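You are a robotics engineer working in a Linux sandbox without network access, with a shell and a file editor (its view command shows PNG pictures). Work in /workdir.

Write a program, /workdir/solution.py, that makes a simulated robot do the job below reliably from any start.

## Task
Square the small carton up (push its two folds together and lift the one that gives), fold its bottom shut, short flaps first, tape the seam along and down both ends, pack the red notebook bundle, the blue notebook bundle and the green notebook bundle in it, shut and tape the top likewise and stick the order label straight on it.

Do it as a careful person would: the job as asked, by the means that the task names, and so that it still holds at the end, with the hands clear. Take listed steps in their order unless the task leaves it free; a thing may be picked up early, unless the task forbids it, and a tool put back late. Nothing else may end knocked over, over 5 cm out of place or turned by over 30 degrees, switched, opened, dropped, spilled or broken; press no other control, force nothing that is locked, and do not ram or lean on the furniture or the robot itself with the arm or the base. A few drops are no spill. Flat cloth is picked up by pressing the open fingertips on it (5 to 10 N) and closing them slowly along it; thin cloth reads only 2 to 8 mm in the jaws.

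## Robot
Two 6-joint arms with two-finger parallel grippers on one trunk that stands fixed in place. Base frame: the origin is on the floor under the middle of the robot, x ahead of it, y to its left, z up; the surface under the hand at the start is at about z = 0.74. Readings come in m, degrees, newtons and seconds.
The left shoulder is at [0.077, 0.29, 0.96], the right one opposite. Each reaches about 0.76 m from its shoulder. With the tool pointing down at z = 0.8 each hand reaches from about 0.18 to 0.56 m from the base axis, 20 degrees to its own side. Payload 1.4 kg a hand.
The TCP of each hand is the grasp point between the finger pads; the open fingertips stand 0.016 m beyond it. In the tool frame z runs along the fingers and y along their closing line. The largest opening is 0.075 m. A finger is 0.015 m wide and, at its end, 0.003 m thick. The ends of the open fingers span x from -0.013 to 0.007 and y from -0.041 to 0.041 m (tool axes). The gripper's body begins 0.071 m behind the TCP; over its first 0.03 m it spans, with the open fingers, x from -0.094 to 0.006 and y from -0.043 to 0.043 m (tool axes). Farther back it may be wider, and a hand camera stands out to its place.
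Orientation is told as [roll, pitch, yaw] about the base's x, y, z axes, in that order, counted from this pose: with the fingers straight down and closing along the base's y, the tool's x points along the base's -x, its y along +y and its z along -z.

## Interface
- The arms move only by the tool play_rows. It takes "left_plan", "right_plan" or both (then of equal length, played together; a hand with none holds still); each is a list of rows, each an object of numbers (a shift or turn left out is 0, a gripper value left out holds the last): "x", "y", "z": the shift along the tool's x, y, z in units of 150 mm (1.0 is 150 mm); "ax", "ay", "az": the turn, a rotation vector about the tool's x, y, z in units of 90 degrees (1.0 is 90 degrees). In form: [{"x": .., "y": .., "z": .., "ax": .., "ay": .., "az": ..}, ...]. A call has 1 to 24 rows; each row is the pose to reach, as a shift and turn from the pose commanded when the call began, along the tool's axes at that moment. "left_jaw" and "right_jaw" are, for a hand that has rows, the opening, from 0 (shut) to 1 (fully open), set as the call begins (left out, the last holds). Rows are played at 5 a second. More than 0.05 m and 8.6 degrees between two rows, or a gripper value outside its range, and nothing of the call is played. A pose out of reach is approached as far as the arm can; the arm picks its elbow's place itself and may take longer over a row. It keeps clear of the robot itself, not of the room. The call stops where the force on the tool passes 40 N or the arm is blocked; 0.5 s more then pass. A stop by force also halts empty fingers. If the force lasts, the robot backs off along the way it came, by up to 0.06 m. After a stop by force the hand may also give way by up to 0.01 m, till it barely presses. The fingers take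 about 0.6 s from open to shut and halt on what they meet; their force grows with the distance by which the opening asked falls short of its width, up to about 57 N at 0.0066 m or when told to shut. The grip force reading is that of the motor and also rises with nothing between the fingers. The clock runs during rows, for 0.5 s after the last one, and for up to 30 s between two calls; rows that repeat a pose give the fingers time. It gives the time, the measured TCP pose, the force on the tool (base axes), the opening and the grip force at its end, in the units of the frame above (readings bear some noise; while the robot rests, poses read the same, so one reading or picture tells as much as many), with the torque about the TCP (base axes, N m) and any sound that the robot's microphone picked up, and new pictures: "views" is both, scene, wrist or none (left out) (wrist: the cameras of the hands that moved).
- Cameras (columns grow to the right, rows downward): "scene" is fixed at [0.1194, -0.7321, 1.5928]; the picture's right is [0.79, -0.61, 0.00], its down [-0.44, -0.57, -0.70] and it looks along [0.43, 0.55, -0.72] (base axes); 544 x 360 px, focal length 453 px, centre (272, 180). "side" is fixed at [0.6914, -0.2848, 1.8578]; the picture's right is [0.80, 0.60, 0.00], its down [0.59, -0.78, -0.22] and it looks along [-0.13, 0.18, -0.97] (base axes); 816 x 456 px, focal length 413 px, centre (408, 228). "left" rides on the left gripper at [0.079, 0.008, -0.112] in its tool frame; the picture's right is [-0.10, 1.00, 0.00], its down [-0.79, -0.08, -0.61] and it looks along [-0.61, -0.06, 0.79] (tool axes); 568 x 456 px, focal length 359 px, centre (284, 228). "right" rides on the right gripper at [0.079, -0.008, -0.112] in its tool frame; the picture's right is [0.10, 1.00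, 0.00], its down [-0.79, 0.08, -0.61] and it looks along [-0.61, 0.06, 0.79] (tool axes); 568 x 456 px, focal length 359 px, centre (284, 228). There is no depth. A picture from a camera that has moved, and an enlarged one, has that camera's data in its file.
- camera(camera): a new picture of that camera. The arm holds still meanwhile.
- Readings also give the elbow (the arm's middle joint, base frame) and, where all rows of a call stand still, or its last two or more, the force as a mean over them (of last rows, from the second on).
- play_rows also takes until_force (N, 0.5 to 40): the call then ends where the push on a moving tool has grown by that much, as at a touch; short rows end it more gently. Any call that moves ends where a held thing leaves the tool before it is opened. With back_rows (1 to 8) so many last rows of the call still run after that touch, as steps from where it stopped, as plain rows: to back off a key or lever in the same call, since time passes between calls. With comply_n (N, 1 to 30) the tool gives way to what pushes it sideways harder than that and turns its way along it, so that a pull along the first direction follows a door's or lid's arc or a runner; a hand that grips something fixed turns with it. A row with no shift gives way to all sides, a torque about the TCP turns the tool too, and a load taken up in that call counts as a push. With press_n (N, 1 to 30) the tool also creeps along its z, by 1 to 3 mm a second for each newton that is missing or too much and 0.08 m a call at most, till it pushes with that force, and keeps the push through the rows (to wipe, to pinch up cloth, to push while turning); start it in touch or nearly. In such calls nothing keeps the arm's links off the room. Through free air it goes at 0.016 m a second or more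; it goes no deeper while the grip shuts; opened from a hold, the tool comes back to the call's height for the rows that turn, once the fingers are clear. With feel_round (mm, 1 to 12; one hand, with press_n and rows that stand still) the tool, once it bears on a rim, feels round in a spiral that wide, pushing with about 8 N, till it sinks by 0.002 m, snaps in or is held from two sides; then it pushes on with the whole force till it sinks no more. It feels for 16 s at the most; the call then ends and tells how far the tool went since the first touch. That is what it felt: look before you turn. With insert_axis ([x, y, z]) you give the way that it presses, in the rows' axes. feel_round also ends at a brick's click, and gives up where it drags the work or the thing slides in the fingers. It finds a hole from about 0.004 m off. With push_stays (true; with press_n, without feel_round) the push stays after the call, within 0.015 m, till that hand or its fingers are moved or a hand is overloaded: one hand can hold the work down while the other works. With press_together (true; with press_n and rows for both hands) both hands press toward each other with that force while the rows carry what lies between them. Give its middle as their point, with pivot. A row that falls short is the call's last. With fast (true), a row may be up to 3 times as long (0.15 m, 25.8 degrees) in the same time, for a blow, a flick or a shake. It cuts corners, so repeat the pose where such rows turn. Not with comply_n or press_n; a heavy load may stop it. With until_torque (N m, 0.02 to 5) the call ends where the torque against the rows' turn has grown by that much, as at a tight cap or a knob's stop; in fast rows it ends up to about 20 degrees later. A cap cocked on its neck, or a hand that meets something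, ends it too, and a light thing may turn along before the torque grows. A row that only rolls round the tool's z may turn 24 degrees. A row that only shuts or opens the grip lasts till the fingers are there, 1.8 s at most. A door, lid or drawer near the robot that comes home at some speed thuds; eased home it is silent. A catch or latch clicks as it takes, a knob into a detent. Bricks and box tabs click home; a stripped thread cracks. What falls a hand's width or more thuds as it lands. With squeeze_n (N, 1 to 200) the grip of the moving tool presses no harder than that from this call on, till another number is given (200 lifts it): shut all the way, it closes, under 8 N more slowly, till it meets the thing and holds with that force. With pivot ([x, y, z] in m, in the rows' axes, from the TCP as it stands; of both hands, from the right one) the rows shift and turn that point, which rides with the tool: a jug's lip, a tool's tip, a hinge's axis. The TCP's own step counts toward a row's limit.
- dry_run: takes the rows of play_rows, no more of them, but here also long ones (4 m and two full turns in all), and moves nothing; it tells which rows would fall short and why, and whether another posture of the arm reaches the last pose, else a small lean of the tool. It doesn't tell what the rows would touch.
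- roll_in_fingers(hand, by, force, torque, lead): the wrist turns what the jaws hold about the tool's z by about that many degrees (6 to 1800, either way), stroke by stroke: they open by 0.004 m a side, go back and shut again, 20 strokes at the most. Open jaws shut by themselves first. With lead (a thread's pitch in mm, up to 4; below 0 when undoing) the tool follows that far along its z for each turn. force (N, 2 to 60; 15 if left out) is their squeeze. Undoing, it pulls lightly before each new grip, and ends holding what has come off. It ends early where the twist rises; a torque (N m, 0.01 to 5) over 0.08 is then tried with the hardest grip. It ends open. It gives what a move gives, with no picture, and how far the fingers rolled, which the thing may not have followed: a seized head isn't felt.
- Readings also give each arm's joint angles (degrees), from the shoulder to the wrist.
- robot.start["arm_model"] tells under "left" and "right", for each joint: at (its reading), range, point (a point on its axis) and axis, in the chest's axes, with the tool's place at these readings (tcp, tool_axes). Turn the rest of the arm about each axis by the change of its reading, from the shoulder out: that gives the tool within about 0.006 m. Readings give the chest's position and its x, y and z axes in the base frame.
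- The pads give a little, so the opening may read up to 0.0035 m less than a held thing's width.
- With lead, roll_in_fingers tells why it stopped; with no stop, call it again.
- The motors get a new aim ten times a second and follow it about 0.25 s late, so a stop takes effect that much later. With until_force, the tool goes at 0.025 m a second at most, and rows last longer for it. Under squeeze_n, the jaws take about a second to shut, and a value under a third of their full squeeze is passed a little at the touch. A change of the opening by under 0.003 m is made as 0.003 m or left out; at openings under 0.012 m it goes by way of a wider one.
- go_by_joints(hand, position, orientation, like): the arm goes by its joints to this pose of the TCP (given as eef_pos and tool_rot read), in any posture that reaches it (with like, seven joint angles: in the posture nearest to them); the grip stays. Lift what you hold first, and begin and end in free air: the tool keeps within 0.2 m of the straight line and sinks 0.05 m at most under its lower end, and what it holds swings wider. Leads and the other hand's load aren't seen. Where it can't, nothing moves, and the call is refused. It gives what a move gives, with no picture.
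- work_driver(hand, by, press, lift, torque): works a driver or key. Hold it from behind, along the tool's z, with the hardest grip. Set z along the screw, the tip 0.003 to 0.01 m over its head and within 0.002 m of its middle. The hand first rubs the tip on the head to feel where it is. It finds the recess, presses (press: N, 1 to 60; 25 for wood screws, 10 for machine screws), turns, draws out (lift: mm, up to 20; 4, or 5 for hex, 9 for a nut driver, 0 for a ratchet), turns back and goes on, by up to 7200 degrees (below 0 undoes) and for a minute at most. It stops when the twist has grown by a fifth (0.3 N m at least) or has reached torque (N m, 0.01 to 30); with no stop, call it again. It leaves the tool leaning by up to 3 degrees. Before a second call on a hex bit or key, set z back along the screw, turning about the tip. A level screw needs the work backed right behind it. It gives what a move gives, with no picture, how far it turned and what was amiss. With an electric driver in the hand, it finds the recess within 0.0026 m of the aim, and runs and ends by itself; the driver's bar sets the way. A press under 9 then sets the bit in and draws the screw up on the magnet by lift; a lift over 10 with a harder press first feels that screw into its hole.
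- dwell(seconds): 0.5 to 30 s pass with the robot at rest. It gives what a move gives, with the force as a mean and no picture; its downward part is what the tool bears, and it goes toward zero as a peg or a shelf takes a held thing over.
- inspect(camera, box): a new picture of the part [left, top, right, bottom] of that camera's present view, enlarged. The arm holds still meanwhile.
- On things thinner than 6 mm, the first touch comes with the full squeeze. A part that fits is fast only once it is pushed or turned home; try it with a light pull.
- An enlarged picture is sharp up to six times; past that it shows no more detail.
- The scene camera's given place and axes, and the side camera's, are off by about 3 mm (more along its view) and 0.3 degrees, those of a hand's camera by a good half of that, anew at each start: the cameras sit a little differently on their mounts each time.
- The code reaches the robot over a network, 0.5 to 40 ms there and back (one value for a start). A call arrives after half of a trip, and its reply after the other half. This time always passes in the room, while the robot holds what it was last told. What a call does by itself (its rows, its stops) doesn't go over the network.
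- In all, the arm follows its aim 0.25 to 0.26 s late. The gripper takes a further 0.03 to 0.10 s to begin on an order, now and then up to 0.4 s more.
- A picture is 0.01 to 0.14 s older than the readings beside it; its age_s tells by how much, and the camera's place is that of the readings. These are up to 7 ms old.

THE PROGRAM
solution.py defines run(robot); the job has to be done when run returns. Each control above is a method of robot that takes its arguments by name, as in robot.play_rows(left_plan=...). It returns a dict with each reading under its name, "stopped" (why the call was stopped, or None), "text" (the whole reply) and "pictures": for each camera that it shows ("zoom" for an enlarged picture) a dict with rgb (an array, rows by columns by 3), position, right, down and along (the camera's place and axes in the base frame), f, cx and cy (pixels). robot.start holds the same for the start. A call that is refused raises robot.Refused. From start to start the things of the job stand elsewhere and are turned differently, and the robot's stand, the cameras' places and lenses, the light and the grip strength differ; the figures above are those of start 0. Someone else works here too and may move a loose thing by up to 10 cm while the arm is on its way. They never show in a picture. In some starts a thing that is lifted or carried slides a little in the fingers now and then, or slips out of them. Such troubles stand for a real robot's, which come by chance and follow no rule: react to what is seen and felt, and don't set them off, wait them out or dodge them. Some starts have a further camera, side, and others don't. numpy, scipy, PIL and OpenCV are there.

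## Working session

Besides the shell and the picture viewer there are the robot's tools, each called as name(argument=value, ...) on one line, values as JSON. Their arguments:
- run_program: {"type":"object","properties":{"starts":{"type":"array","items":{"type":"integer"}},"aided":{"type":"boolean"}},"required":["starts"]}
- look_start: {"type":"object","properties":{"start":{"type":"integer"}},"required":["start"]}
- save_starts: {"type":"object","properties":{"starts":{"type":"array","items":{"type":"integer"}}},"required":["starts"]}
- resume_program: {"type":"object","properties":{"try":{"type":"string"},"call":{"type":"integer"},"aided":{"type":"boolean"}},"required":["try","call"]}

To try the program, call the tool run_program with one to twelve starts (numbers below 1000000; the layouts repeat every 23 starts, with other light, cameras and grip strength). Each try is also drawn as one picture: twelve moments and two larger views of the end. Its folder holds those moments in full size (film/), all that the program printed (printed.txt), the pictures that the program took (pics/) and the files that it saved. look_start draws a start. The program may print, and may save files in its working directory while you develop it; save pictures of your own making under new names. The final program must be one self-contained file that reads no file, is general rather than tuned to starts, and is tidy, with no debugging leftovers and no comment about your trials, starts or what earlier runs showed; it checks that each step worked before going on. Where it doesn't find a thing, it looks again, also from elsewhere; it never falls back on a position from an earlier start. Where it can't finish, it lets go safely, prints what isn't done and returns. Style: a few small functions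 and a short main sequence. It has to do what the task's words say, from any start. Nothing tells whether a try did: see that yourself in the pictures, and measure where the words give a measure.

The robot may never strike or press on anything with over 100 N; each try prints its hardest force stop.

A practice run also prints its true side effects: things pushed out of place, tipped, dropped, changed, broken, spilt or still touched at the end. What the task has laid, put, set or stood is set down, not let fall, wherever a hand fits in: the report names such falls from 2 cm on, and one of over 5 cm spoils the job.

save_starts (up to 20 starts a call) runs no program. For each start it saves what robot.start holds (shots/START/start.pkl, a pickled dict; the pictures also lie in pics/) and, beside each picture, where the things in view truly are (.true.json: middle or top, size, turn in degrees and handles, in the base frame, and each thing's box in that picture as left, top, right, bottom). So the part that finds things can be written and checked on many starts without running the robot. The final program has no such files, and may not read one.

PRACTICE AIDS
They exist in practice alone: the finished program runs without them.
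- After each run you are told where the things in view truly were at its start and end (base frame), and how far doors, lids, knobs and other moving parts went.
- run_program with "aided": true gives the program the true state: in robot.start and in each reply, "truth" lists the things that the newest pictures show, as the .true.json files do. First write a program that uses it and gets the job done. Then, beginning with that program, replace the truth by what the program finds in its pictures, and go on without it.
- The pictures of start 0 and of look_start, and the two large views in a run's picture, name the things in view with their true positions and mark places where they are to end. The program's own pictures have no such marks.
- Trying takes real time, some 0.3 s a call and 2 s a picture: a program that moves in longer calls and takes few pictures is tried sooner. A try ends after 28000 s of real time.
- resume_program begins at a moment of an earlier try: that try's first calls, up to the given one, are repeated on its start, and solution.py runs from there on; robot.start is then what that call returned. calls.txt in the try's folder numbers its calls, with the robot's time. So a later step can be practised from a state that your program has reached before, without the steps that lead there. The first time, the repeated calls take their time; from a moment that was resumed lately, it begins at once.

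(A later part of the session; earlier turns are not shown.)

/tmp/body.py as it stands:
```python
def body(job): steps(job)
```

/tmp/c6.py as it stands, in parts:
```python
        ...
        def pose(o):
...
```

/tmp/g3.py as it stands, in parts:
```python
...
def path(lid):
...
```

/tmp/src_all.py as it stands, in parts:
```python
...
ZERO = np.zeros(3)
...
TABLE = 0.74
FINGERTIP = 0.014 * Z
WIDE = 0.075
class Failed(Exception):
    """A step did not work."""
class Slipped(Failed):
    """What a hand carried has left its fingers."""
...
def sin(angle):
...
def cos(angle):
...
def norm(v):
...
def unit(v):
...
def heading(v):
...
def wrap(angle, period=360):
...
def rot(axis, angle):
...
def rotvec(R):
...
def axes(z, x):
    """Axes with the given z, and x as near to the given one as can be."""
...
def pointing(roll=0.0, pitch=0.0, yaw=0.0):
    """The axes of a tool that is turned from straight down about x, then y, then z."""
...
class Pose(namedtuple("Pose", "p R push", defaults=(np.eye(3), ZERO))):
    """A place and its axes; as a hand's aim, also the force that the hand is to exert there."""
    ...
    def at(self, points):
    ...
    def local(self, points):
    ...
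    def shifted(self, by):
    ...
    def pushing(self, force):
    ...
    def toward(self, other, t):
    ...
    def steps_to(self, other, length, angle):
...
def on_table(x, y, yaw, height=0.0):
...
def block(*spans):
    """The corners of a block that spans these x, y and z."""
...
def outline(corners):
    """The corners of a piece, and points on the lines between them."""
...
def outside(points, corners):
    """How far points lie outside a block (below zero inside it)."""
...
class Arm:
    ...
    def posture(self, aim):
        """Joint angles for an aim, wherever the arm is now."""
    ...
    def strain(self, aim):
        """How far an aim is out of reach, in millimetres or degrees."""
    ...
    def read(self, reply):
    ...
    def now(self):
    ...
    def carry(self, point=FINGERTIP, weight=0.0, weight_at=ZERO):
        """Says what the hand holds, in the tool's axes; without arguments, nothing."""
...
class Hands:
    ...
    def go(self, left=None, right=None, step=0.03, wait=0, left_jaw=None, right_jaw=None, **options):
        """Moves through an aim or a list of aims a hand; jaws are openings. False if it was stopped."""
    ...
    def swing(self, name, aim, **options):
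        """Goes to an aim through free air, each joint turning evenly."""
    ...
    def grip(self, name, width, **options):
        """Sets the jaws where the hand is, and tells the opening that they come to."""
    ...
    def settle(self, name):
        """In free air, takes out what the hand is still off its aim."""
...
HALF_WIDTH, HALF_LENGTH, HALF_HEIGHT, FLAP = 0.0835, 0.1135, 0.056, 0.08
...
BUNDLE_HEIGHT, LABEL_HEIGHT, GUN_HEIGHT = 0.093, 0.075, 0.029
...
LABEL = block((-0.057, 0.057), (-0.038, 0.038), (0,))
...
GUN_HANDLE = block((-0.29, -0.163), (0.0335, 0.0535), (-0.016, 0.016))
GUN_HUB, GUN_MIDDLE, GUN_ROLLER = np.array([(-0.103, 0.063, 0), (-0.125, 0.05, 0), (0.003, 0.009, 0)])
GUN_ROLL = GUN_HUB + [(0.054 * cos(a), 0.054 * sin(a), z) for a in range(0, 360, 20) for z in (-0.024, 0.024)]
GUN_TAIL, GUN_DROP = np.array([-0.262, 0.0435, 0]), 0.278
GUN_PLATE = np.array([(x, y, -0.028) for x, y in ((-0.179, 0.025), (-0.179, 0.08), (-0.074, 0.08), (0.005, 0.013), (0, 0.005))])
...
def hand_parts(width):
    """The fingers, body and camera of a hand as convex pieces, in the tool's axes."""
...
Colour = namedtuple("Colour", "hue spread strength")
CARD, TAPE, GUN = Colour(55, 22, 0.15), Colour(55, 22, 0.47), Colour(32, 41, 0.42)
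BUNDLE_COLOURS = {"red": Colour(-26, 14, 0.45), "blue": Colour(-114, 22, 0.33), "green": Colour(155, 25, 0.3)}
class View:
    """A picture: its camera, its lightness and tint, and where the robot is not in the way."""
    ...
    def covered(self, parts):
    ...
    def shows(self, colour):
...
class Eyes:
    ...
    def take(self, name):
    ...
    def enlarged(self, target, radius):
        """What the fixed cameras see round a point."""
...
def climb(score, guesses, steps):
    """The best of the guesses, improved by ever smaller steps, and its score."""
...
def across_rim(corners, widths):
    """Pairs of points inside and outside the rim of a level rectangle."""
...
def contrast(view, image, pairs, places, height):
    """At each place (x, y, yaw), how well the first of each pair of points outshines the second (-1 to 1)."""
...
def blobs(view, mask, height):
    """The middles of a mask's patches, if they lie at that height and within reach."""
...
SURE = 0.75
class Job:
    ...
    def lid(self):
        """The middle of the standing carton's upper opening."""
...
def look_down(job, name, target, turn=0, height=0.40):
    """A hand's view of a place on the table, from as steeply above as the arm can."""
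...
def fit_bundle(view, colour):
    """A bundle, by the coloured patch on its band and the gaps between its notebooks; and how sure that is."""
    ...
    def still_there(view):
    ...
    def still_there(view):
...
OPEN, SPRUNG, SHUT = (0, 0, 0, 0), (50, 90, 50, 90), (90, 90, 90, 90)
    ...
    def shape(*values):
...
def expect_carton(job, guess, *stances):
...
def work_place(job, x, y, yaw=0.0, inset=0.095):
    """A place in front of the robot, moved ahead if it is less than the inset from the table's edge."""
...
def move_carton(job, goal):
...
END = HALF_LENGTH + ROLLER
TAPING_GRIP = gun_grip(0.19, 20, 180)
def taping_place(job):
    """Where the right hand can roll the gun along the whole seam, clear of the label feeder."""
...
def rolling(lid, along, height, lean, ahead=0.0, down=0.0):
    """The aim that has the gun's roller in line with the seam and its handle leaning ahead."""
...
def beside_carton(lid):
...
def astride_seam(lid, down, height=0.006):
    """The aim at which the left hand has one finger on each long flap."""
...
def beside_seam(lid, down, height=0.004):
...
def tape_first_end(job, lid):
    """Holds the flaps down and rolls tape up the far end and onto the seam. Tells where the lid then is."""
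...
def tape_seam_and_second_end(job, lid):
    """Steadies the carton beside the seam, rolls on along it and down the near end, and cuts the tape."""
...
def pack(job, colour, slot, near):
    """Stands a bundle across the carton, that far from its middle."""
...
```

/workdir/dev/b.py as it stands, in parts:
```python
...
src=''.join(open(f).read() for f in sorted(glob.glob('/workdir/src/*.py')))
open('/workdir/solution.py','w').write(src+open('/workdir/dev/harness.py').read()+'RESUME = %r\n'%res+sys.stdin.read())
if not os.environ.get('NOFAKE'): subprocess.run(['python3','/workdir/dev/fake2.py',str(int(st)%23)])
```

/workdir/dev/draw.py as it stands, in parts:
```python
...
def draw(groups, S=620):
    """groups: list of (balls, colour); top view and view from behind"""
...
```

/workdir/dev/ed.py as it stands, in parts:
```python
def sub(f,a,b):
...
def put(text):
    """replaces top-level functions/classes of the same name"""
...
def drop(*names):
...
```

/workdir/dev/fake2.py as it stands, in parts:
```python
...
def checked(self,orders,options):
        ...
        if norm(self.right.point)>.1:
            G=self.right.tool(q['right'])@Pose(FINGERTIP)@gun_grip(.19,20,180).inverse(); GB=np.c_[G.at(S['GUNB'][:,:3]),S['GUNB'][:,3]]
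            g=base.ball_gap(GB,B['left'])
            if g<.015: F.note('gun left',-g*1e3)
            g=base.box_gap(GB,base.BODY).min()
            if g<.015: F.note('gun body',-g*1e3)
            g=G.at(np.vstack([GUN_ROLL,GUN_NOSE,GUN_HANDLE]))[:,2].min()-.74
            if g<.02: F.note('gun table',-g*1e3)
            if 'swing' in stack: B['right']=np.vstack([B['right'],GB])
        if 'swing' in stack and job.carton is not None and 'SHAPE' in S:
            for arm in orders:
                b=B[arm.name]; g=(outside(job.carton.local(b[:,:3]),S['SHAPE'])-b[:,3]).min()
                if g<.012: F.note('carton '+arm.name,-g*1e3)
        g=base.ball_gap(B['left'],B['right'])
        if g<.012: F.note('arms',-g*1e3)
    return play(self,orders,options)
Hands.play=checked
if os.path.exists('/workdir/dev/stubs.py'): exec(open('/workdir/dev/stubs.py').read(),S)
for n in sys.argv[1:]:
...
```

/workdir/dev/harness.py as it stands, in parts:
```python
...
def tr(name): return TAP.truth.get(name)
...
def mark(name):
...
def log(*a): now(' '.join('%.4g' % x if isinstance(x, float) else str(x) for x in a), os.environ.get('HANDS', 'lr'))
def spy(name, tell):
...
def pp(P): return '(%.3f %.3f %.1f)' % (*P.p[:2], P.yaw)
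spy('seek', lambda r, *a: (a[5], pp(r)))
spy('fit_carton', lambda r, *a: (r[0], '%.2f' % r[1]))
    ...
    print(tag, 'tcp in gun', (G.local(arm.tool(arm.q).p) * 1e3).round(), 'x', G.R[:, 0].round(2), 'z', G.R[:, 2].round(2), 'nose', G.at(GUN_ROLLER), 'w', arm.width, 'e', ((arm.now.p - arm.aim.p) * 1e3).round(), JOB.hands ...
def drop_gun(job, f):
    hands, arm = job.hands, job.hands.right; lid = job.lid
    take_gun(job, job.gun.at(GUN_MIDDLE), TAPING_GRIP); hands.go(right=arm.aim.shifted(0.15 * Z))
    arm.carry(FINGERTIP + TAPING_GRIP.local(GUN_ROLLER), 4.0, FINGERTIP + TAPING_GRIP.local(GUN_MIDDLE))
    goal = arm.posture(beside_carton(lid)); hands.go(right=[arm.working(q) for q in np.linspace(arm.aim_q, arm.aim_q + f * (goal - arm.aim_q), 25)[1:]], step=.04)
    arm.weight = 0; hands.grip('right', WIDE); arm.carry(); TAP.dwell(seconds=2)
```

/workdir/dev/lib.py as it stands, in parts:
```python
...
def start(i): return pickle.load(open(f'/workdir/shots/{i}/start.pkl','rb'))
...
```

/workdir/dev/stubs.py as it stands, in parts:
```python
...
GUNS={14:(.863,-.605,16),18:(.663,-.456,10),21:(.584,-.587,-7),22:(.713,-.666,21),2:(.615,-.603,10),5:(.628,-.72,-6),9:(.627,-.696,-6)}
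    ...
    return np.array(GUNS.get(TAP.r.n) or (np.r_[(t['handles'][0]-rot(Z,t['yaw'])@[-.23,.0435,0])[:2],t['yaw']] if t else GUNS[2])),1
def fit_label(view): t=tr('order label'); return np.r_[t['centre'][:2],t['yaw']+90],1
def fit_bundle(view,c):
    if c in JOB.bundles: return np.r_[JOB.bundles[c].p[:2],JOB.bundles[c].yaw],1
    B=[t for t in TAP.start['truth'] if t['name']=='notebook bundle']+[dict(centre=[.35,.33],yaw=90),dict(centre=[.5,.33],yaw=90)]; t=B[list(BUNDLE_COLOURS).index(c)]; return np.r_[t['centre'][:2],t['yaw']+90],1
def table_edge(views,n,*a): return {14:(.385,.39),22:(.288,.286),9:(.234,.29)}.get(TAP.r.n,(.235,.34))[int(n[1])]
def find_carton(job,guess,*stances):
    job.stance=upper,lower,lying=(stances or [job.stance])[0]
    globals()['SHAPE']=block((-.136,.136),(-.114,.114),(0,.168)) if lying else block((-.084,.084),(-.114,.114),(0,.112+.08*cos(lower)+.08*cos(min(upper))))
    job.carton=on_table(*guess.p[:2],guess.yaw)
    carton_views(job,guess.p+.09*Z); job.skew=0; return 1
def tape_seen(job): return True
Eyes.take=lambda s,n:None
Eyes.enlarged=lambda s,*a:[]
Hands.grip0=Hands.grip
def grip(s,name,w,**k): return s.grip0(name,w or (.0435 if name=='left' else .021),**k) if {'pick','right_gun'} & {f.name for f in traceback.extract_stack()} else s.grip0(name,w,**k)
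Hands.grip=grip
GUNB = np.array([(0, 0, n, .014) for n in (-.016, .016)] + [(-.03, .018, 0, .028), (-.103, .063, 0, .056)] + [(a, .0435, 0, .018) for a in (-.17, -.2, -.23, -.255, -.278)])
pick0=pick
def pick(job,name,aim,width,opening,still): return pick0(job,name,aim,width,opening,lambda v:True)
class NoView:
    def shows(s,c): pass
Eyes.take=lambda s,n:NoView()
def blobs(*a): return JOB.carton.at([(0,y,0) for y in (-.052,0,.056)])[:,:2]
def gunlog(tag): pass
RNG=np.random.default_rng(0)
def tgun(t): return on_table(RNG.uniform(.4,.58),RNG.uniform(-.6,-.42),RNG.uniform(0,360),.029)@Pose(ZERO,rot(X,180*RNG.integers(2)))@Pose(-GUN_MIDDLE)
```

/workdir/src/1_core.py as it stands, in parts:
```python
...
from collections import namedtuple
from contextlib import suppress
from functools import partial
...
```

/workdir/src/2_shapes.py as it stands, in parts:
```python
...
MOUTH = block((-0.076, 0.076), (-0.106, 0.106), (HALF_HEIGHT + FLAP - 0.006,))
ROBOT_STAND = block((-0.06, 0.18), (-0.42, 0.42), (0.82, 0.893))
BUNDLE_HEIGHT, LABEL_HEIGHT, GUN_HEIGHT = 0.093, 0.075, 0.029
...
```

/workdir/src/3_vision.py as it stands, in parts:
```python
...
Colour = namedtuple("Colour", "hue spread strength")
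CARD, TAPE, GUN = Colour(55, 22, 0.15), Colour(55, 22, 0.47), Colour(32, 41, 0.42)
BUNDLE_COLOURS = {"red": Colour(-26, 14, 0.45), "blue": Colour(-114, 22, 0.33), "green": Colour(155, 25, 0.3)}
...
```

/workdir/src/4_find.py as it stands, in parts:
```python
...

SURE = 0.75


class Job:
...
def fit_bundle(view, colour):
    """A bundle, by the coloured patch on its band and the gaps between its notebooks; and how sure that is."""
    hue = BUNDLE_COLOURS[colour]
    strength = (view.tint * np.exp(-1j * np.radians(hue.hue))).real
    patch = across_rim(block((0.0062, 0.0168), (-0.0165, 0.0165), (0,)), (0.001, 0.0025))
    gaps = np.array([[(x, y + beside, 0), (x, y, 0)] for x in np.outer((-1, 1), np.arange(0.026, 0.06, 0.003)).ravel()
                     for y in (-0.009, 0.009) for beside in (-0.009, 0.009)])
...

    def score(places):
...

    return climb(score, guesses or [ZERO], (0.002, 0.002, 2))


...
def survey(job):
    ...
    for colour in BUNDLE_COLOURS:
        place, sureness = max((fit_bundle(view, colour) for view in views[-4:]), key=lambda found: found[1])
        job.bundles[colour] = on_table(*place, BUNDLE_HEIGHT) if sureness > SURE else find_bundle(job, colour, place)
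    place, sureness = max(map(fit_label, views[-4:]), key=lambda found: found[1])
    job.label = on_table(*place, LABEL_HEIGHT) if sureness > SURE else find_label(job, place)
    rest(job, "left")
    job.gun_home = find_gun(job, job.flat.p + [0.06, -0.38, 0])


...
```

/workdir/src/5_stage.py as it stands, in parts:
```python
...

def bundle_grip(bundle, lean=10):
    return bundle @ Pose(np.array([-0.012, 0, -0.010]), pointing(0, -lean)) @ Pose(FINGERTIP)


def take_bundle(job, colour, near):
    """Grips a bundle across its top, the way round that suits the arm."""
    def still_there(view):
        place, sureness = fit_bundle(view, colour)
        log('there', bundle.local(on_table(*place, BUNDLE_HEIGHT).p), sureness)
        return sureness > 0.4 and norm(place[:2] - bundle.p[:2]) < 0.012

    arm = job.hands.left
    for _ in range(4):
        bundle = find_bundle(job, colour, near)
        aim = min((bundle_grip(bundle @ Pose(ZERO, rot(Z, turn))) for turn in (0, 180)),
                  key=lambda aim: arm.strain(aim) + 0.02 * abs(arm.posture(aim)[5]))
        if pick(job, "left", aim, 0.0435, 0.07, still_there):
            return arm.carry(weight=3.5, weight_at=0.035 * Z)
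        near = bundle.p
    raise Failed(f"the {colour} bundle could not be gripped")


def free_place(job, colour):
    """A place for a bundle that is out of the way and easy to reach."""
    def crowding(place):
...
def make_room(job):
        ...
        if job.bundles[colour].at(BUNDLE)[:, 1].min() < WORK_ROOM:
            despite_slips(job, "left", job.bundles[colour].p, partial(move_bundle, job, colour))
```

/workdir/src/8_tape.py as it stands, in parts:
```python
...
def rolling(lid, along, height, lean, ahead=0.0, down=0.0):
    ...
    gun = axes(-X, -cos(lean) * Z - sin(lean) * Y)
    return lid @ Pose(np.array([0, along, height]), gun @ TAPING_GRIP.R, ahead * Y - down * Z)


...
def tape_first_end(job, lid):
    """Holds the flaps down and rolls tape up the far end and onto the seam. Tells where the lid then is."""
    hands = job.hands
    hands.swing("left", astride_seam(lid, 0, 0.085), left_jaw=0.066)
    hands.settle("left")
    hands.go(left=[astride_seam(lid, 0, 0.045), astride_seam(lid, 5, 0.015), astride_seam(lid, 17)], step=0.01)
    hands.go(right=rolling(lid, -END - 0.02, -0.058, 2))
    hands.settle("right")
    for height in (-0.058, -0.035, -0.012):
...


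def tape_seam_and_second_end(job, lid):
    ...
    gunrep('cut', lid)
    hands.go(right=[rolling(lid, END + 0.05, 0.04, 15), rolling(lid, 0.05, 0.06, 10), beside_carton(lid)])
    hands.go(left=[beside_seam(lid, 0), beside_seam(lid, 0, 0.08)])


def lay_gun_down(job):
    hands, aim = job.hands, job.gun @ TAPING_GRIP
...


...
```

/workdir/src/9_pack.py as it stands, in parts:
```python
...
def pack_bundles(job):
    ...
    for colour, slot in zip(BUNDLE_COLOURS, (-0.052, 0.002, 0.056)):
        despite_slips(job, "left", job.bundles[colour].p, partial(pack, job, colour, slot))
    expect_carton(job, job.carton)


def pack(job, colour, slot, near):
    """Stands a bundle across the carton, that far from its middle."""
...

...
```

View /tmp/m.png

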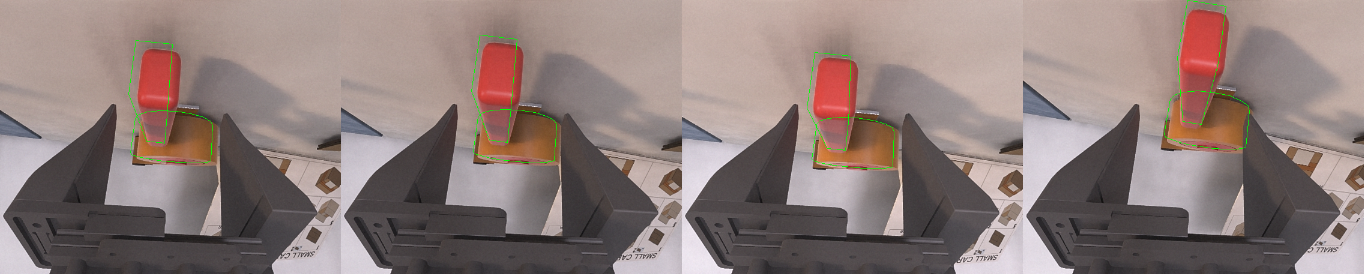

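```bash
cd /workdir && python3 - <<'E'
import sys; sys.path.insert(0,'dev')
from ed import *
sub(2,"ROBOT_STAND =","UNDER_LID = block((-HALF_WIDTH, HALF_WIDTH), (-HALF_LENGTH, HALF_LENGTH), (-0.2, 0.03))\nROBOT_STAND =")
sub(3,"CARD, TAPE, GUN = Colour(55, 22, 0.15), Colour(55, 22, 0.47), Colour(32, 41, 0.42)","CARD, TAPE, GUN, HANDLE = Colour(55, 22, 0.15), Colour(55, 22, 0.47), Colour(32, 41, 0.42), Colour(4, 13, 0.55)")
put('''
def fit_shape(views, masks, shape, guesses, steps, draw=View.covered):
    """The values with which shape(*values) covers the masks best, and how well it does."""
    votes = [np.float32((2.0 * mask - 1) * view.clear) for view, mask in zip(views, masks)]

    def agreement(values):
        thing = shape(*values)
        return sum(vote[draw(view, thing).view(bool)].sum() for view, vote in zip(views, votes))

    best = climb(lambda guesses: np.array([agreement(values) for values in guesses]), guesses, steps)[0]
    return best, overlap(views, masks, [draw(view, shape(*best)) for view in views])


def overlap(views, masks, drawings):
    """How well drawings match the masks round them (0 to 1)."""
    shared = either = 0
    for view, mask, inside in zip(views, masks, drawings):
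        near = cv2.dilate(inside, np.ones((41, 41)))
        shared += np.sum(view.clear & mask & (inside > 0))
        either += np.sum(view.clear & (mask & (near > 0) | (inside > 0)))
    return shared / (either + 100)
''')
put('''
def fit_label(view):
    """The label, as a light oblong on its dark feeder; and how sure that is."""
    rim = across_rim(LABEL, (0.001, 0.003, 0.007))
    rim = rim[rim[:, 0, 0] > -0.02]
    guesses = block(np.arange(0.35, 0.9, 0.008), np.arange(-0.3, 0.45, 0.008), range(-60, 61, 8))
    guesses = guesses[np.argsort(contrast(view, view.light, rim[2::3], guesses, LABEL_HEIGHT))[-300:]]
    place, sureness = climb(lambda places: contrast(view, view.light, rim, places, LABEL_HEIGHT), guesses, (0.003, 0.003, 3))
    return Sighting(on_table(*place, LABEL_HEIGHT), sureness)


def draw_gun(view, gun):
    """Where a view shows the gun's handle and roll; from one side, its grey plate hides part of them."""
    plate = [gun.at(GUN_PLATE)] if gun.local(view.pose.p)[2] < 0 else []
    return view.covered([gun.at(GUN_HANDLE), gun.at(GUN_ROLL)]) & ~view.covered(plate)


def fit_gun(views, roll=0, slopes=((GUN_HEIGHT, 0),), tilting=0):
    """The tape gun, and how sure that is. slopes: heights of its handle to try, each with a pitch."""
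    def gun(x, y, yaw, height, pitch, roll):
        return on_table(x, y, yaw, height) @ Pose(ZERO, rot(Y, pitch) @ rot(X, roll)) @ Pose(-GUN_MIDDLE)

    guesses = [(x + 0.1 * cos(pitch) * cos(yaw), y + 0.1 * cos(pitch) * sin(yaw), yaw, height - 0.1 * sin(pitch), pitch, roll)
               for view, (height, pitch) in product(views, slopes)
               for x, y in blobs(view, view.shows(HANDLE), height) for yaw in range(0, 360, 20)]
    values, sureness = fit_shape(views, [view.shows(GUN) for view in views], gun, guesses or [np.zeros(6)],
                                 (0.008, 0.008, 4, 0.001 * tilting, tilting, tilting), draw_gun)
    return Sighting(gun(*values), sureness)


def surest(sightings):
    return max(sightings, key=lambda sighting: sighting.sureness)


def sight_gun(job, target, turn):
    """Unless the gun lies where it was put, more views tell how it has fallen."""
    views = [look_down(job, "right", target, turn)]
    lying = fit_gun(views)
    if job.gun is None or lying.sureness > SURE and lying.place.steps_to(job.gun, 0.03, 8) < 1:
        return lying
    views += [look_down(job, "right", target, turn + (30 if target[1] < -0.6 else -35))] + job.eyes.enlarged(target, 0.3)
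    for view in views if job.carton else ():
        view.clear &= view.shows(HANDLE) | (view.covered([job.lid.at(1.1 * UNDER_LID)]) == 0)
    slopes = (GUN_HEIGHT, 0), (0.12, 28), (0.2, 60), (0.17, 0)
    fallen = surest(fit_gun(views, roll, slopes, 8) for roll in (0, 90, 180, 270))
    return lying if lying.sureness > SURE and lying.place.steps_to(fallen.place, 0.04, 15) < 1 else fallen


def seek(sight, target, what, middle=ZERO):
    """Looks where a thing should be, and round about, till a view that is turned to it shows it well."""
    round_about, seen = [target + 0.14 * rot(Z, angle) @ X for angle in (180, -90, 0, 90)], None
    for turn in (0, 0, 15, -15, 0, 20, -20, 0):
        thing, sureness = sight(target, turn)
        if sureness > SURE:
            seen = thing
            if norm(thing.at(middle) - target) < 0.06:
                break
        moved = sureness > 0.6 and norm(thing.at(middle) - target) > 0.03
        target = thing.at(middle) if moved else round_about.pop(0) if round_about else target
    if seen is None:
        raise Failed(f"the {what} is not to be seen")
    return seen


def find_gun(job, near):
    job.gun = seek(partial(sight_gun, job), np.r_[near[:2], TABLE + GUN_HEIGHT], "tape gun", GUN_MIDDLE)
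    return job.gun


def find_label(job, near):
    job.label = seek(lambda *way: fit_label(look_down(job, "left", *way)), near, "order label")
    return job.label


def find_bundle(job, colour, near):
    job.bundles[colour] = seek(lambda *way: fit_bundle(look_down(job, "left", *way), colour),
                               np.r_[near[:2], TABLE + BUNDLE_HEIGHT], colour + " bundle")
    return job.bundles[colour]
''')
sub(4,"SURE = 0.75\n","SURE = 0.75\nSighting = namedtuple(\"Sighting\", \"place sureness\")\n")
sub(4,"    return climb(score, guesses or [ZERO], (0.002, 0.002, 2))","    place, sureness = climb(score, guesses or [ZERO], (0.002, 0.002, 2))\n    return Sighting(on_table(*place, BUNDLE_HEIGHT), sureness)")
sub(4,"""        place, sureness = max((fit_bundle(view, colour) for view in views[-4:]), key=lambda found: found[1])
        job.bundles[colour] = on_table(*place, BUNDLE_HEIGHT) if sureness > SURE else find_bundle(job, colour, place)
    place, sureness = max(map(fit_label, views[-4:]), key=lambda found: found[1])
    job.label = on_table(*place, LABEL_HEIGHT) if sureness > SURE else find_label(job, place)
""","""        place, sureness = surest(fit_bundle(view, colour) for view in views[-4:])
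        job.bundles[colour] = place if sureness > SURE else find_bundle(job, colour, place.p)
    place, sureness = surest(map(fit_label, views[-4:]))
    job.label = place if sureness > SURE else find_label(job, place.p)
""")
sub(5,"""        log('there', bundle.local(on_table(*place, BUNDLE_HEIGHT).p), sureness)
        return sureness > 0.4 and norm(place[:2] - bundle.p[:2]) < 0.012""","""        return sureness > 0.4 and norm(place.p - bundle.p) < 0.012""")
put('''
def pick(job, name, aim, opening, still_there, squeeze=200):
    """Comes down on a thing and grips it, and tells how thick it is; 0 if it has gone."""
    hands = job.hands
    hands.swing(name, aim.shifted(0.12 * Z), **{name + "_jaw": opening})
    hands.go(**{name: aim.shifted(0.05 * Z)})
    hands.settle(name)
    if still_there(job.eyes.take(name)):
        hands.go(**{name: aim})
        hands.settle(name)
        if hands[name].now.p[2] - aim.p[2] < 0.012:
            return hands.grip(name, 0, squeeze_n=squeeze)
    log('missed')
    return 0


def let_go(job, name, opening):
    job.hands[name].carry()
    job.hands.grip(name, opening, squeeze_n=200)
    job.hands.go(**{name: job.hands[name].aim.shifted(0.12 * Z)})


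def set_down(job, name, aim, opening):
    """Lowers what a hand holds till it stands, and lets go of it."""
    hands = job.hands
    hands.go(**{name: aim.shifted(0.012 * Z)})
    hands.settle(name)
    hands[name].carry()
    hands.go(**{name: aim.shifted(-0.002 * Z)}, step=0.005, wait=1)
    let_go(job, name, opening)
''')
E
grep -n "squeeze" src/*.py
```

```text
src/5_stage.py:22:def pick(job, name, aim, opening, still_there, squeeze=200):
src/5_stage.py:32:            return hands.grip(name, 0, squeeze_n=squeeze)
src/5_stage.py:39:    job.hands.grip(name, opening, squeeze_n=200)
src/5_stage.py:117:def right_gun(job, squeeze=12):
src/5_stage.py:123:    hands.grip("right", WIDE, squeeze_n=squeeze)
src/5_stage.py:154:    hands.grip("right", WIDE, squeeze_n=200)
src/6_carton.py:63:    """Brings both hands down on the table beside the flat carton and squeezes it.
```

```bash
cd /workdir && python3 - <<'E'
import sys,re; sys.path.insert(0,'dev')
from ed import *
s=open('src/5_stage.py').read()
a=s.index('def pick('); b=s.index('def bundle_grip(')
s=s[:a]+'''def pick(job, name, aim, opening, widths, still_there, squeeze=200):
    """Comes down on a thing, if it is still there, and grips it; widths: the least and the most that it can measure."""
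    hands = job.hands
    hands.swing(name, aim.shifted(0.12 * Z), **{name + "_jaw": opening})
    hands.go(**{name: aim.shifted(0.05 * Z)})
    hands.settle(name)
    if still_there(job.eyes.take(name)):
        hands.go(**{name: aim})
        hands.settle(name)
        if hands[name].now.p[2] - aim.p[2] < 0.012 and widths[0] < hands.grip(name, 0, squeeze_n=squeeze) < widths[1]:
            return
    log('missed', hands[name].width)
    raise Slipped(f"the {name} hand missed")


def let_go(job, name, opening=WIDE):
    """Opens a hand and lifts it clear."""
    arm = job.hands[name]
    arm.carry()
    job.hands.grip(name, opening, squeeze_n=200)
    job.hands.go(**{name: arm.aim.shifted(np.clip(TABLE + 0.3 - arm.aim.p[2], 0, 0.12) * Z)})


def set_down(job, name, aim, opening=WIDE):
    """Lowers what a hand holds till it stands, and lets go of it."""
    hands = job.hands
    hands.go(**{name: aim.shifted(0.012 * Z)})
    hands.settle(name)
    hands[name].carry()
    hands.go(**{name: aim.shifted(-0.002 * Z)}, step=0.005, wait=1)
    let_go(job, name, opening)


def despite_slips(job, colour, action):
    """Takes a bundle and does an action with it; begins anew where it is missed or slips out of the fingers."""
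    near = job.bundles[colour].p
    for _ in range(6):
        with suppress(Slipped):
            take_bundle(job, colour, near)
            return action(job, colour)
        log('slipped')
        near = job.hands.left.now.p
        let_go(job, "left", 0.07)
    raise Failed(f"the {colour} bundle could not be held")


'''+s[b:]+'''

# ---------------------------------------------------------------- handling the tape gun

def gun_grip(back=0.195, lean=20, turn=0, depth=0.017):
    """The fingertips' aim on the gun's handle, that far back from its roller."""
    return Pose(np.array([-back, 0.0435, 0]), pointing(0, -lean) @ rot(Z, turn)) @ Pose(depth * Z)


def tail_grips(gun):
    """Aims across the end of the handle, whichever side of the gun is up."""
    tail = max((gun @ Pose(GUN_TAIL, rot(X, turn)) for turn in (0, 90, 180, 270)), key=lambda tail: tail.R[2, 2])
    return [tail @ Pose(ZERO, pointing(0, -lean) @ rot(Z, turn)) @ Pose(0.014 * Z)
            for lean in (0, 20, -20, 35, -30) for turn in (0, 180)]


def hindrance(job, aim):
    """How far the right hand at an aim is out of reach or into the table, the gun or the carton, in millimetres."""
    points = aim.at(np.vstack([outline(part) for part in hand_parts(0)[2:]]) - FINGERTIP)
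    things = [(job.gun, GUN_ROLL), (job.gun, GUN_HANDLE)] + ([(job.lid, UNDER_LID)] if job.carton else [])
    room = min(points[:, 2].min() - TABLE, *(outside(place.local(points), corners).min() for place, corners in things))
    return int(job.hands.right.strain(aim) + 1000 * max(0, 0.012 - room))


def gun_stand(job):
    """Where the gun is out of the way and can be gripped the way round that taping needs."""
    handle = np.array([max(0.28, job.near_edge - 0.04), -0.69, 0])
    yaw = heading(handle - job.hands.right.points[0]) + 78
    return on_table(*handle[:2], yaw, GUN_HEIGHT) @ Pose(-GUN_HANDLE.mean(0))


@contextmanager
def minding_gun(job):
    """Where the gun is missed or slips out of the fingers, notes where to look for it and takes the hand away."""
    try:
        yield
    except Slipped:
        log('slipped')
        job.gun = Pose(job.hands.right.reading.p - GUN_MIDDLE)
        let_go(job, "right")


def take_gun(job, aim, squeeze=200):
    def still_there(view):
        log('handle', overlap([view], [view.shows(GUN)], [draw_gun(view, job.gun)]))
        return overlap([view], [view.shows(GUN)], [draw_gun(view, job.gun)]) > 0.4

    pick(job, "right", aim, WIDE, (0.015, 0.038), still_there, squeeze)
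    job.hands.right.carry(FINGERTIP, 4.0, FINGERTIP + aim.local(job.gun.at(GUN_MIDDLE)))


def carry_gun(job, grip, goal):
    take_gun(job, job.gun @ grip)
    job.hands.go(right=[(gun @ grip).shifted(0.035 * Z) for gun in (job.gun, goal)])
    set_down(job, "right", goal @ grip)
    job.gun = goal


def right_gun(job, aim):
    """Lifts the gun loosely by the end of its handle till it hangs, and lays it down with its roll up."""
    hands, arm = job.hands, job.hands.right
    goal = work_place(job, 0.39, -0.55, 54).shifted(GUN_HEIGHT * Z) @ Pose(-GUN_MIDDLE)
    side = np.sign(aim.R[:, 1] @ job.gun.R[:, 1])
    outward = unit((aim.p - arm.points[0]) * (X + Y))

    def laid(angle, lift=0.0):
        up = rot(X, -20 * sin(angle)) @ Z
        tail = GUN_TAIL + (GUN_DROP + 0.04) * (1 - cos(angle)) * X + (GUN_DROP * up - GUN_HEIGHT * Z) * sin(angle)
        return goal @ Pose(tail + lift * Z, axes(-up, -side * X))

    take_gun(job, aim, squeeze=SQ)
    gunlog('gripped')
    arm.carry(ZERO, 4.0)
    hands.go(right=arm.aim.shifted(0.2 * Z), step=0.015)
    gunlog('raised')
    hands.go(right=Pose(np.r_[(arm.points[0] + 0.42 * outward)[:2], TABLE + GUN_DROP + 0.04], axes(0.3 * outward - Z, np.cross(Z, aim.R[:, 1]))), step=0.015)
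    gunlog('hung')
    hands.swing("right", laid(90, 0.04))
    hands.settle("right")
    gunlog('over')
    hands.go(right=[laid(angle) for angle in range(90, 59, -10)], step=0.012)
    gunlog('60')
    hands.go(right=[laid(angle) for angle in range(50, -1, -10)], step=0.015)
    gunlog('laid')
    let_go(job, "right")
    job.gun = goal


def drag_gun(job):
    """Pulls the gun toward the free part of the table, with the fingertips on its roll."""
    hands = job.hands
    top = np.r_[job.gun.at(GUN_HUB)[:2], job.gun.at(GUN_ROLL)[:, 2].max() + 0.005]
    way = unit((work_place(job, 0.4, -0.5).p - top) * (X + Y))
    aim = min((Pose(top, pointing(0, -lean, heading(top - hands.right.points[0])) @ rot(Z, turn))
               for lean in (20, 35, 50, 65) for turn in (0, 80, -80)), key=partial(hindrance, job))
    log('drag', hindrance(job, aim))
    hands.swing("right", aim.shifted(0.08 * Z + 0.03 * way), right_jaw=0.01)
    hands.go(right=aim.shifted(0.02 * Z))
    hands.settle("right")
    hands.go(right=[aim, aim.pushing(-5 * Z), aim.shifted(0.12 * way).pushing(3 * way - 5 * Z), aim.shifted(0.12 * way + 0.1 * Z)], step=0.012)
    job.gun = job.gun.shifted(0.12 * way)


def move_gun(job, goal):
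    """Takes the gun to the goal, from wherever it lies or has fallen."""
    grips = [gun_grip(*way) for way in ((0.195, 20), (0.195, 35), (0.22, 38), (0.25, 38), (0.19, 20, 180))]
    for _ in range(8):
        gun = find_gun(job, job.gun.at(GUN_MIDDLE))
        if norm(gun.at(GUN_HANDLE) - goal.at(GUN_HANDLE)).max() < 0.025:
            return
        grip = min(grips, key=lambda grip: max(8, hindrance(job, gun @ grip), job.hands.right.strain(goal @ grip)))
        by_tail = min(tail_grips(gun), key=partial(hindrance, job))
        log('hindrance', hindrance(job, gun @ grip), hindrance(job, by_tail))
        with minding_gun(job):
            if gun.R[2, 2] > 0.98 and abs(wrap(gun.yaw - goal.yaw)) < 65 and hindrance(job, gun @ grip) < 20:
                carry_gun(job, grip, goal)
            elif hindrance(job, by_tail) < 8:
                right_gun(job, by_tail)
            else:
                drag_gun(job)
    raise Failed("the tape gun could not be put in its place")
'''
open('src/5_stage.py','w').write(s)
sub(1,"from contextlib import suppress","from contextlib import contextmanager, suppress")
put('''
def take_bundle(job, colour, near):
    """Grips a bundle across its top, the way round that suits the arm."""
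    def still_there(view):
        place, sureness = fit_bundle(view, colour)
        return sureness > 0.4 and norm(place.p - bundle.p) < 0.012

    arm, bundle = job.hands.left, find_bundle(job, colour, near)
    aim = min((bundle_grip(bundle @ Pose(ZERO, rot(Z, turn))) for turn in (0, 180)),
              key=lambda aim: arm.strain(aim) + 0.02 * abs(arm.posture(aim)[5]))
    pick(job, "left", aim, 0.07, (0.0375, 0.0495), still_there)
    arm.carry(weight=3.5, weight_at=0.035 * Z)


def move_bundle(job, colour):
    place = free_place(job, colour)
    job.hands.go(left=[job.hands.left.aim.shifted(0.12 * Z), bundle_grip(place).shifted(0.12 * Z)])
    set_down(job, "left", bundle_grip(place), 0.07)
    job.bundles[colour] = place
''')
sub(5,"""despite_slips(job, "left", job.bundles[colour].p, partial(move_bundle, job, colour))""","despite_slips(job, colour, move_bundle)")
sub(9,"""despite_slips(job, "left", job.bundles[colour].p, partial(pack, job, colour, slot))""","despite_slips(job, colour, partial(pack, slot=slot))")
sub(9,"def pack(job, colour, slot, near):","def pack(job, colour, slot):")
sub(9,"    take_bundle(job, colour, near)\n","")
drop('beside_carton','lay_gun_down')
put('''
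def bring_gun(job, lid):
    arm = job.hands.right
    take_gun(job, job.gun @ TAPING_GRIP)
    arm.carry(FINGERTIP + TAPING_GRIP.local(GUN_ROLLER), arm.weight, arm.weight_at)
    job.hands.go(right=gun_way(job, lid) + [rolling(lid, -END - 0.02, -0.058, 2)])


def gun_way(job, lid):
    """Aims for the roller that keep the gun low over the table, from its stand till it is upright by the carton."""
    middle = [job.gun.at(GUN_MIDDLE)[0] + 0.07, lid.p[1] - 0.38]
    guns = [job.gun.shifted(0.035 * Z)] + [
        on_table(*middle, yaw, 0.065 + 0.115 * sin(pitch)) @ Pose(ZERO, rot(Y, pitch)) @ Pose(-GUN_MIDDLE)
        for yaw, pitch in ((70, 0), (110, 22), (170, 58), (lid.yaw + 165, 90))]
    return [gun @ Pose(GUN_ROLLER, TAPING_GRIP.R) for gun in guns] + [rolling(lid @ Pose(-0.1 * X), -END - 0.035, TABLE + 0.06 - lid.p[2], 8)]


def lay_gun_down(job, lid):
    hands = job.hands
    hands.go(right=[rolling(lid, END + 0.05, 0.04, 15), rolling(lid, 0.05, 0.05, 10), rolling(lid @ Pose(-0.1 * X), -END - 0.035, 0.04, 8)]
             + gun_way(job, lid)[::-1])
    hands.right.carry(FINGERTIP, hands.right.weight, hands.right.weight_at)
    set_down(job, "right", job.gun @ TAPING_GRIP)


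def hold_flaps_down(job, lid):
    job.hands.swing("left", astride_seam(lid, 0, 0.085), left_jaw=0.066)
    job.hands.settle("left")
    job.hands.go(left=[astride_seam(lid, 0, 0.045), astride_seam(lid, 5, 0.015), astride_seam(lid, 17)], step=0.01)


def tape(job, afterward):
    """Tapes the upper seam, and turns the carton to where it is needed afterward."""
    for _ in range(4):
        move_carton(job, taping_place(job))
        mark('turned%d' % job.stance.lower)
        move_gun(job, gun_stand(job))
        lid = job.lid.shifted(0.002 * Z)
        hold_flaps_down(job, lid)
        with minding_gun(job):
            bring_gun(job, lid)
            lid = tape_seam_and_second_end(job, tape_first_end(job, lid))
            lay_gun_down(job, lid)
        job.hands.go(left=[job.hands.left.aim.pushing(ZERO).shifted(up * Z) for up in (0, 0.08)])
        with suppress(Failed):
            move_gun(job, gun_stand(job))
        expect_carton(job, job.carton, job.stance._replace(upper=SHUT), job.stance._replace(upper=SPRUNG))
        if job.stance.upper == SHUT:
            move_carton(job, afterward)
            if tape_seen(job):
                return
    raise Failed("the tape does not hold")
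''')
sub(8,'''    """Holds the flaps down and rolls tape up the far end and onto the seam. Tells where the lid then is."""
    hands = job.hands
    hands.swing("left", astride_seam(lid, 0, 0.085), left_jaw=0.066)
    hands.settle("left")
    hands.go(left=[astride_seam(lid, 0, 0.045), astride_seam(lid, 5, 0.015), astride_seam(lid, 17)], step=0.01)
    hands.go(right=rolling(lid, -END - 0.02, -0.058, 2))
''','''    """Rolls tape up the far end and onto the seam. Tells where the lid then is."""
    hands = job.hands
''')
sub(8,'''    hands.go(right=[rolling(lid, END + 0.05, 0.04, 15), rolling(lid, 0.05, 0.06, 10), beside_carton(lid)])
    hands.go(left=[beside_seam(lid, 0), beside_seam(lid, 0, 0.08)])
''','''    return lid
''')
s=open('dev/harness.py').read(); s=s[:s.index('def drop_gun')]+'''def drop_gun(job, f):
    hands, arm = job.hands, job.hands.right; lid = job.lid
    take_gun(job, job.gun @ TAPING_GRIP); arm.carry(FINGERTIP + TAPING_GRIP.local(GUN_ROLLER), arm.weight, arm.weight_at)
    W = gun_way(job, lid) + [rolling(lid, -END - 0.02, -0.058, 2)]
    if f > 6: W = W[:-1] + [rolling(lid, END + 0.05, 0.04, 15), rolling(lid, 0.05, 0.05, 10), rolling(lid @ Pose(-0.1 * X), -END - 0.035, 0.04, 8)][::-1]
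    hands.go(right=W[:int(f) + 1] + [W[int(f)].toward(W[int(f) + 1], f % 1)])
    arm.weight = 0; hands.grip('right', WIDE); arm.carry(); raise Slipped()
SQ = 12
def gunerr(r, *a):
    if not tr('red tape gun'): return ()
    G = tgun(tr('red tape gun')); return 'true mid', G.at(GUN_MIDDLE), '%.0f' % G.yaw, G.R[2].round(2), 'tail err', ((r.at(GUN_TAIL) - G.at(GUN_TAIL)) * 1e3).round(), '%.0f deg' % norm(rotvec(r.R.T @ G.R))
spy('find_gun', gunerr)
'''; open('dev/harness.py','w').write(s)
s=open('dev/stubs.py').read()
s=re.sub(r'def fit_gun\(view\):.*?def table_edge','''def sight_gun(job,target,turn):
    t=tr('red tape gun'); look_down(job,'right',target,turn)
    if JOB.gun is not None: return (JOB.gun if abs(JOB.gun.p[2]-.769)<.002 else tgun(0)),1
    return on_table(*GUNS.get(TAP.r.n) or (np.r_[(t['handles'][0]-rot(Z,t['yaw'])@[-.23,.0435,0])[:2],t['yaw']] if t else GUNS[2]),GUN_HEIGHT),1
def fit_label(view): t=tr('order label'); return Sighting(on_table(*t['centre'][:2],t['yaw']+90,LABEL_HEIGHT),1)
def fit_bundle(view,c):
    if c in JOB.bundles: return Sighting(JOB.bundles[c],1)
    B=[t for t in TAP.start['truth'] if t['name']=='notebook bundle']+[dict(centre=[.35,.33],yaw=90),dict(centre=[.5,.33],yaw=90)]; t=B[list(BUNDLE_COLOURS).index(c)]; return Sighting(on_table(*t['centre'][:2],t['yaw']+90,BUNDLE_HEIGHT),1)
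def table_edge''',s,flags=re.S)
s=s.replace("def pick(job,name,aim,width,opening,still): return pick0(job,name,aim,width,opening,lambda v:True)","def pick(job,name,aim,width,opening,still,*a): return pick0(job,name,aim,width,opening,lambda v:True,*a)")
open('dev/stubs.py','w').write(s)
E
sed -i "s/if 'swing' in stack: B\['right'\]=np.vstack/if {'swing','bring_gun','lay_gun_down'}\&stack: B['right']=np.vstack/; s/if 'swing' in stack and job.carton/if {'swing','bring_gun','lay_gun_down'}\&stack and job.carton/" dev/fake2.py
python3 dev/b.py < /tmp/body.py | cut -c1-150; python3 dev/fake2.py 14 | grep -E "fake|gun|FAIL"
```

```text
fake 2 t=17 FAILED IndexError('tuple index out of range') ['steps', 'survey', 'g', 'find_gun', 'g', '<lambda>'] 1723
fake 14 t=18 FAILED IndexError('tuple index out of range') ['steps', 'survey', 'g', 'find_gun', 'g', '<lambda>'] 1723
```

```bash
cd /workdir && sed -i "s/spy('seek', lambda r, \*a: (a\[5\], pp(r)))/spy('seek', lambda r, *a: (a[2], pp(r)))\nspy('sight_gun', lambda r, *a: ('%.2f' % r[1],))/" dev/harness.py; python3 dev/b.py < /tmp/body.py | cut -c1-150; python3 dev/fake2.py 14 | grep -E "fake|gun|FAIL"| cut -c1-150
```

```text
fake 2 t=806
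    relaxed right square_up>open_flat>bend_past_square 6.22 [1184] [-37.  33.  70.  85.  47. -17.]
    relaxed right stand_upside_down>tip_over>roll_carton 8.26 [1213] [-16.  25.  75.  85.  57. -14.]
    relaxed right stand_upside_down>tip_over>expect_carton>carton_views>look 4.12 [517] [-16.  23.  76.  85.  58. -16.]
    relaxed right shut_flaps>fold_long_flaps 4.64 [1390] [ -10.   18.  120.   22.    8. -115.]
    relaxed right tape_bottom>tape>move_carton>turn_carton 13.3 [1262] [ -6.  57.  24.  78.  30. -55.]
    relaxed right tape_bottom>tape>move_carton>turn_carton>expect_carton>carton_views>look 8.72 [517] [ -7.  56.  24.  80.  31. -55.]
    gun table tape_bottom>tape>bring_gun -17.5 [1439] 
    carton right tape_bottom>tape>bring_gun -8.9 [1439] 
    carton right tape_bottom>tape>lay_gun_down 19.3 [1453] 
    relaxed right stand_upright>tip_over>roll_carton 4.2 [1203] [-21.  57.  48.  85.  57. -23.]
    relaxed left pack_bundles>pack 8.87 [1562] [  3.  31.  51.  85.  82. -59.]
    relaxed right tape_top>tape>move_carton>turn_carton 7.48 [1262] [ -6.  65.  24.  81.  31. -64.]
    gun table tape_top>tape>bring_gun -17.5 [1439] 
    carton right tape_top>tape>bring_gun -8.9 [1439] 
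    carton right tape_top>tape>lay_gun_down 19.3 [1453] 
    feeder left label_carton>take_label 9.76 [1595] 
fake 14 t=796
    relaxed right square_up>move_gun>carry_gun>take_gun>pick 8.7 [838] [-36.  78.  24.  43.  62. -41.]
    relaxed right square_up>move_gun>carry_gun 8.32 [974] [-36.  79.  24.  42.  62. -42.]
    gun right square_up>open_flat>open_up>touch_folds 2.99 [1113] 
    gun table tape_bottom>tape>bring_gun -17.5 [1439] 
    relaxed right tape_bottom>tape>bring_gun 9.31 [1439] [-33.  66.  24.  80.  90.  42.]
    carton right tape_bottom>tape>bring_gun -8.9 [1439] 
    carton right tape_bottom>tape>lay_gun_down 19.3 [1453] 
    relaxed right tape_bottom>tape>lay_gun_down 9.31 [1453] [-33.  66.  24.  80.  90.  42.]
    gun table tape_top>tape>bring_gun -17.5 [1439] 
    relaxed right tape_top>tape>bring_gun 9.31 [1439] [-33.  66.  24.  80.  90.  42.]
    carton right tape_top>tape>bring_gun -8.9 [1439] 
    carton right tape_top>tape>lay_gun_down 19.3 [1453] 
    relaxed right tape_top>tape>lay_gun_down 9.31 [1453] [-33.  66.  24.  80.  90.  42.]
    relaxed right put_gun_back>move_gun>carry_gun 8.32 [974] [-36.  79.  24.  42.  62. -42.]
    relaxed right put_gun_back>move_gun>carry_gun>set_down 7.9 [860] [-36.  82.  24.  40.  62. -42.]
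```

```bash
cd /workdir && python3 - <<'E'
import sys,re; sys.path.insert(0,'dev')
from ed import *
put('''
def gun_way(job, lid):
    """Aims for the roller that keep the gun low over the table, from its stand till it is upright by the carton."""
    def turned(yaw, pitch):
        middle = work_place(job, 0.43, lid.p[1] - 0.38, yaw, inset=0.07)
        return middle @ Pose((0.065 + 0.12 * sin(pitch)) * Z, rot(Y, pitch)) @ Pose(-GUN_MIDDLE)

    guns = job.gun.shifted(0.035 * Z), turned(70, 0), turned(110, 22), turned(170, 58), turned(lid.yaw + 165, 90)
    beside = rolling(lid @ Pose(-0.1 * X), -END - 0.035, TABLE + 0.06 - lid.p[2], 8)
    return [gun @ Pose(GUN_ROLLER, TAPING_GRIP.R) for gun in guns] + [beside]
''')
E
cat > /tmp/body2.py <<'E'
def body(job):
    for f in FR:
        move_gun(job,gun_stand(job)); print('DROP',f)
        with minding_gun(job): drop_gun(job,f)
    move_gun(job,gun_stand(job))
def log(*a): print(*a)
E
(cat /tmp/body2.py; echo "FR=(2.5,3.3,4,4.7,5.5)") | python3 dev/b.py 076_start115 turned0
```

```text
fake 0 t=328
    gun table drop_gun -17.5 [1759] 
    gun right minding_gun>let_go 26.4 [853] 
    gun right move_gun>g>find_gun>g>seek>look_down>look 28.9 [517] 
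    relaxed right move_gun>right_gun>take_gun>pick 7.49 [838] [-29.  77.  24.  42.  95.   9.]
    relaxed right move_gun>right_gun 11.5 [994] [-18.  54.  30.  84.  89. 101.]
resume 076_start115 221
```

resume_program(try="076_start115", call=221, aided=true)

```text
start 115: the program ran to its end; ended at 878 s after 438 calls; force stops 0; side effects: none; picture: runs/078_start115/film.png
truly, at the start (base frame, m): small carton middle [0.442, -0.168, 0.742], turned -74.0 degrees; notebook bundle middle [0.429, 0.022, 0.786], turned -90.0 degrees; small carton inside top [0.394, -0.181, 0.823], turned -74.0 degrees; notebook bundle middle [0.371, 0.231, 0.786], turned 138.0 degrees; notebook bundle middle [0.54, 0.28, 0.786], turned -16.0 degrees; order label middle [0.613, 0.068, 0.815], turned -113.0 degrees; small carton left bottom flap middle [0.345, -0.164, 0.748], turned to 0.0 degrees (shut 90.0, open 0.0); small carton front bottom flap middle [0.349, -0.194, 0.742], turned to 0.0 degrees (shut 90.0, open 0.0); small carton left wall middle [0.434, -0.139, 0.748], turned to 2.0 degrees (shut 90.0, open 0.0); small carton left top flap middle [0.523, -0.114, 0.748], turned to 0.0 degrees (shut 90.0, open 0.0); small carton back bottom flap middle [0.393, -0.348, 0.751], turned to 0.0 degrees (shut 90.0, open 0.0); small carton front top flap middle [0.535, -0.142, 0.742], turned to 0.0 degrees (shut 90.0, open 0.0); small carton back wall middle [0.485, -0.322, 0.751], turned to 178.0 degrees (shut 90.0, open 0.0); small carton back top flap middle [0.578, -0.296, 0.751], turned to 0.0 degrees (shut 90.0, open 0.0); label feeder middle [0.636, 0.057, 0.777], turned -113.0 degrees
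truly, at the end (base frame, m): small carton middle [0.45, -0.188, 0.876], turned -29.0 degrees; notebook bundle middle [0.392, 0.352, 0.786], turned -91.0 degrees; small carton inside top [0.489, -0.116, 0.926], turned -29.0 degrees; notebook bundle middle [0.371, 0.231, 0.786], turned 138.0 degrees; notebook bundle middle [0.54, 0.28, 0.786], turned -16.0 degrees; order label middle [0.613, 0.068, 0.815], turned -113.0 degrees; red tape gun middle [0.396, -0.61, 0.789], turned 41.0 degrees; small carton left bottom flap middle [0.429, -0.084, 0.929], turned to 88.8 degrees (shut 90.0, open 0.0); small carton left wall middle [0.394, -0.063, 0.876], turned to 87.7 degrees (shut 90.0, open 0.0); small carton back bottom flap middle [0.519, -0.075, 0.958], turned to 50.5 degrees (shut 90.0, open 0.0); small carton front bottom flap middle [0.465, -0.159, 0.957], turned to 52.7 degrees (shut 90.0, open 0.0); small carton back wall middle [0.534, -0.047, 0.876], turned to 92.3 degrees (shut 90.0, open 0.0); small carton left top flap middle [0.394, -0.063, 0.784], turned to -0.0 degrees (shut 90.0, open 0.0); small carton right bottom flap middle [0.555, -0.151, 0.929], turned to 88.8 degrees (shut 90.0, open 0.0); small carton back top flap middle [0.534, -0.048, 0.78], turned to 0.3 degrees (shut 90.0, open 0.0); small carton right wall middle [0.59, -0.172, 0.876], turned to 87.7 degrees (shut 90.0, open 0.0)
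truly, parts that move: small carton left bottom flap turns from 90 (shut) to 0 (open) degrees: 0 at the start, 0 to 88.8 on the way, 88.8 at the end; small carton front bottom flap turns from 90 (shut) to 0 (open) degrees: 0 at the start, 0 to 52.8 on the way, 52.7 at the end; small carton left wall turns from 90 (shut) to 0 (open) degrees: 2 at the start, 2 to 87.7 on the way, 87.7 at the end; small carton left top flap turns from 90 (shut) to 0 (open) degrees: 0 at the start, 0 to 0 on the way, -0 at the end; small carton back bottom flap turns from 90 (shut) to 0 (open) degrees: 0 at the start, 0 to 50.6 on the way, 50.5 at the end; small carton front top flap turns from 90 (shut) to 0 (open) degrees: 0 at the start, 0 to 1 on the way, 0.9 at the end; small carton back wall turns from 90 (shut) to 0 (open) degrees: 178 at the start, 92.3 to 178 on the way, 92.3 at the end; small carton back top flap turns from 90 (shut) to 0 (open) degrees: 0 at the start, 0 to 0.3 on the way, 0.3 at the end
FAILED Failed('the tape gun could not be put in its place') ['move_gun'] 1041
```

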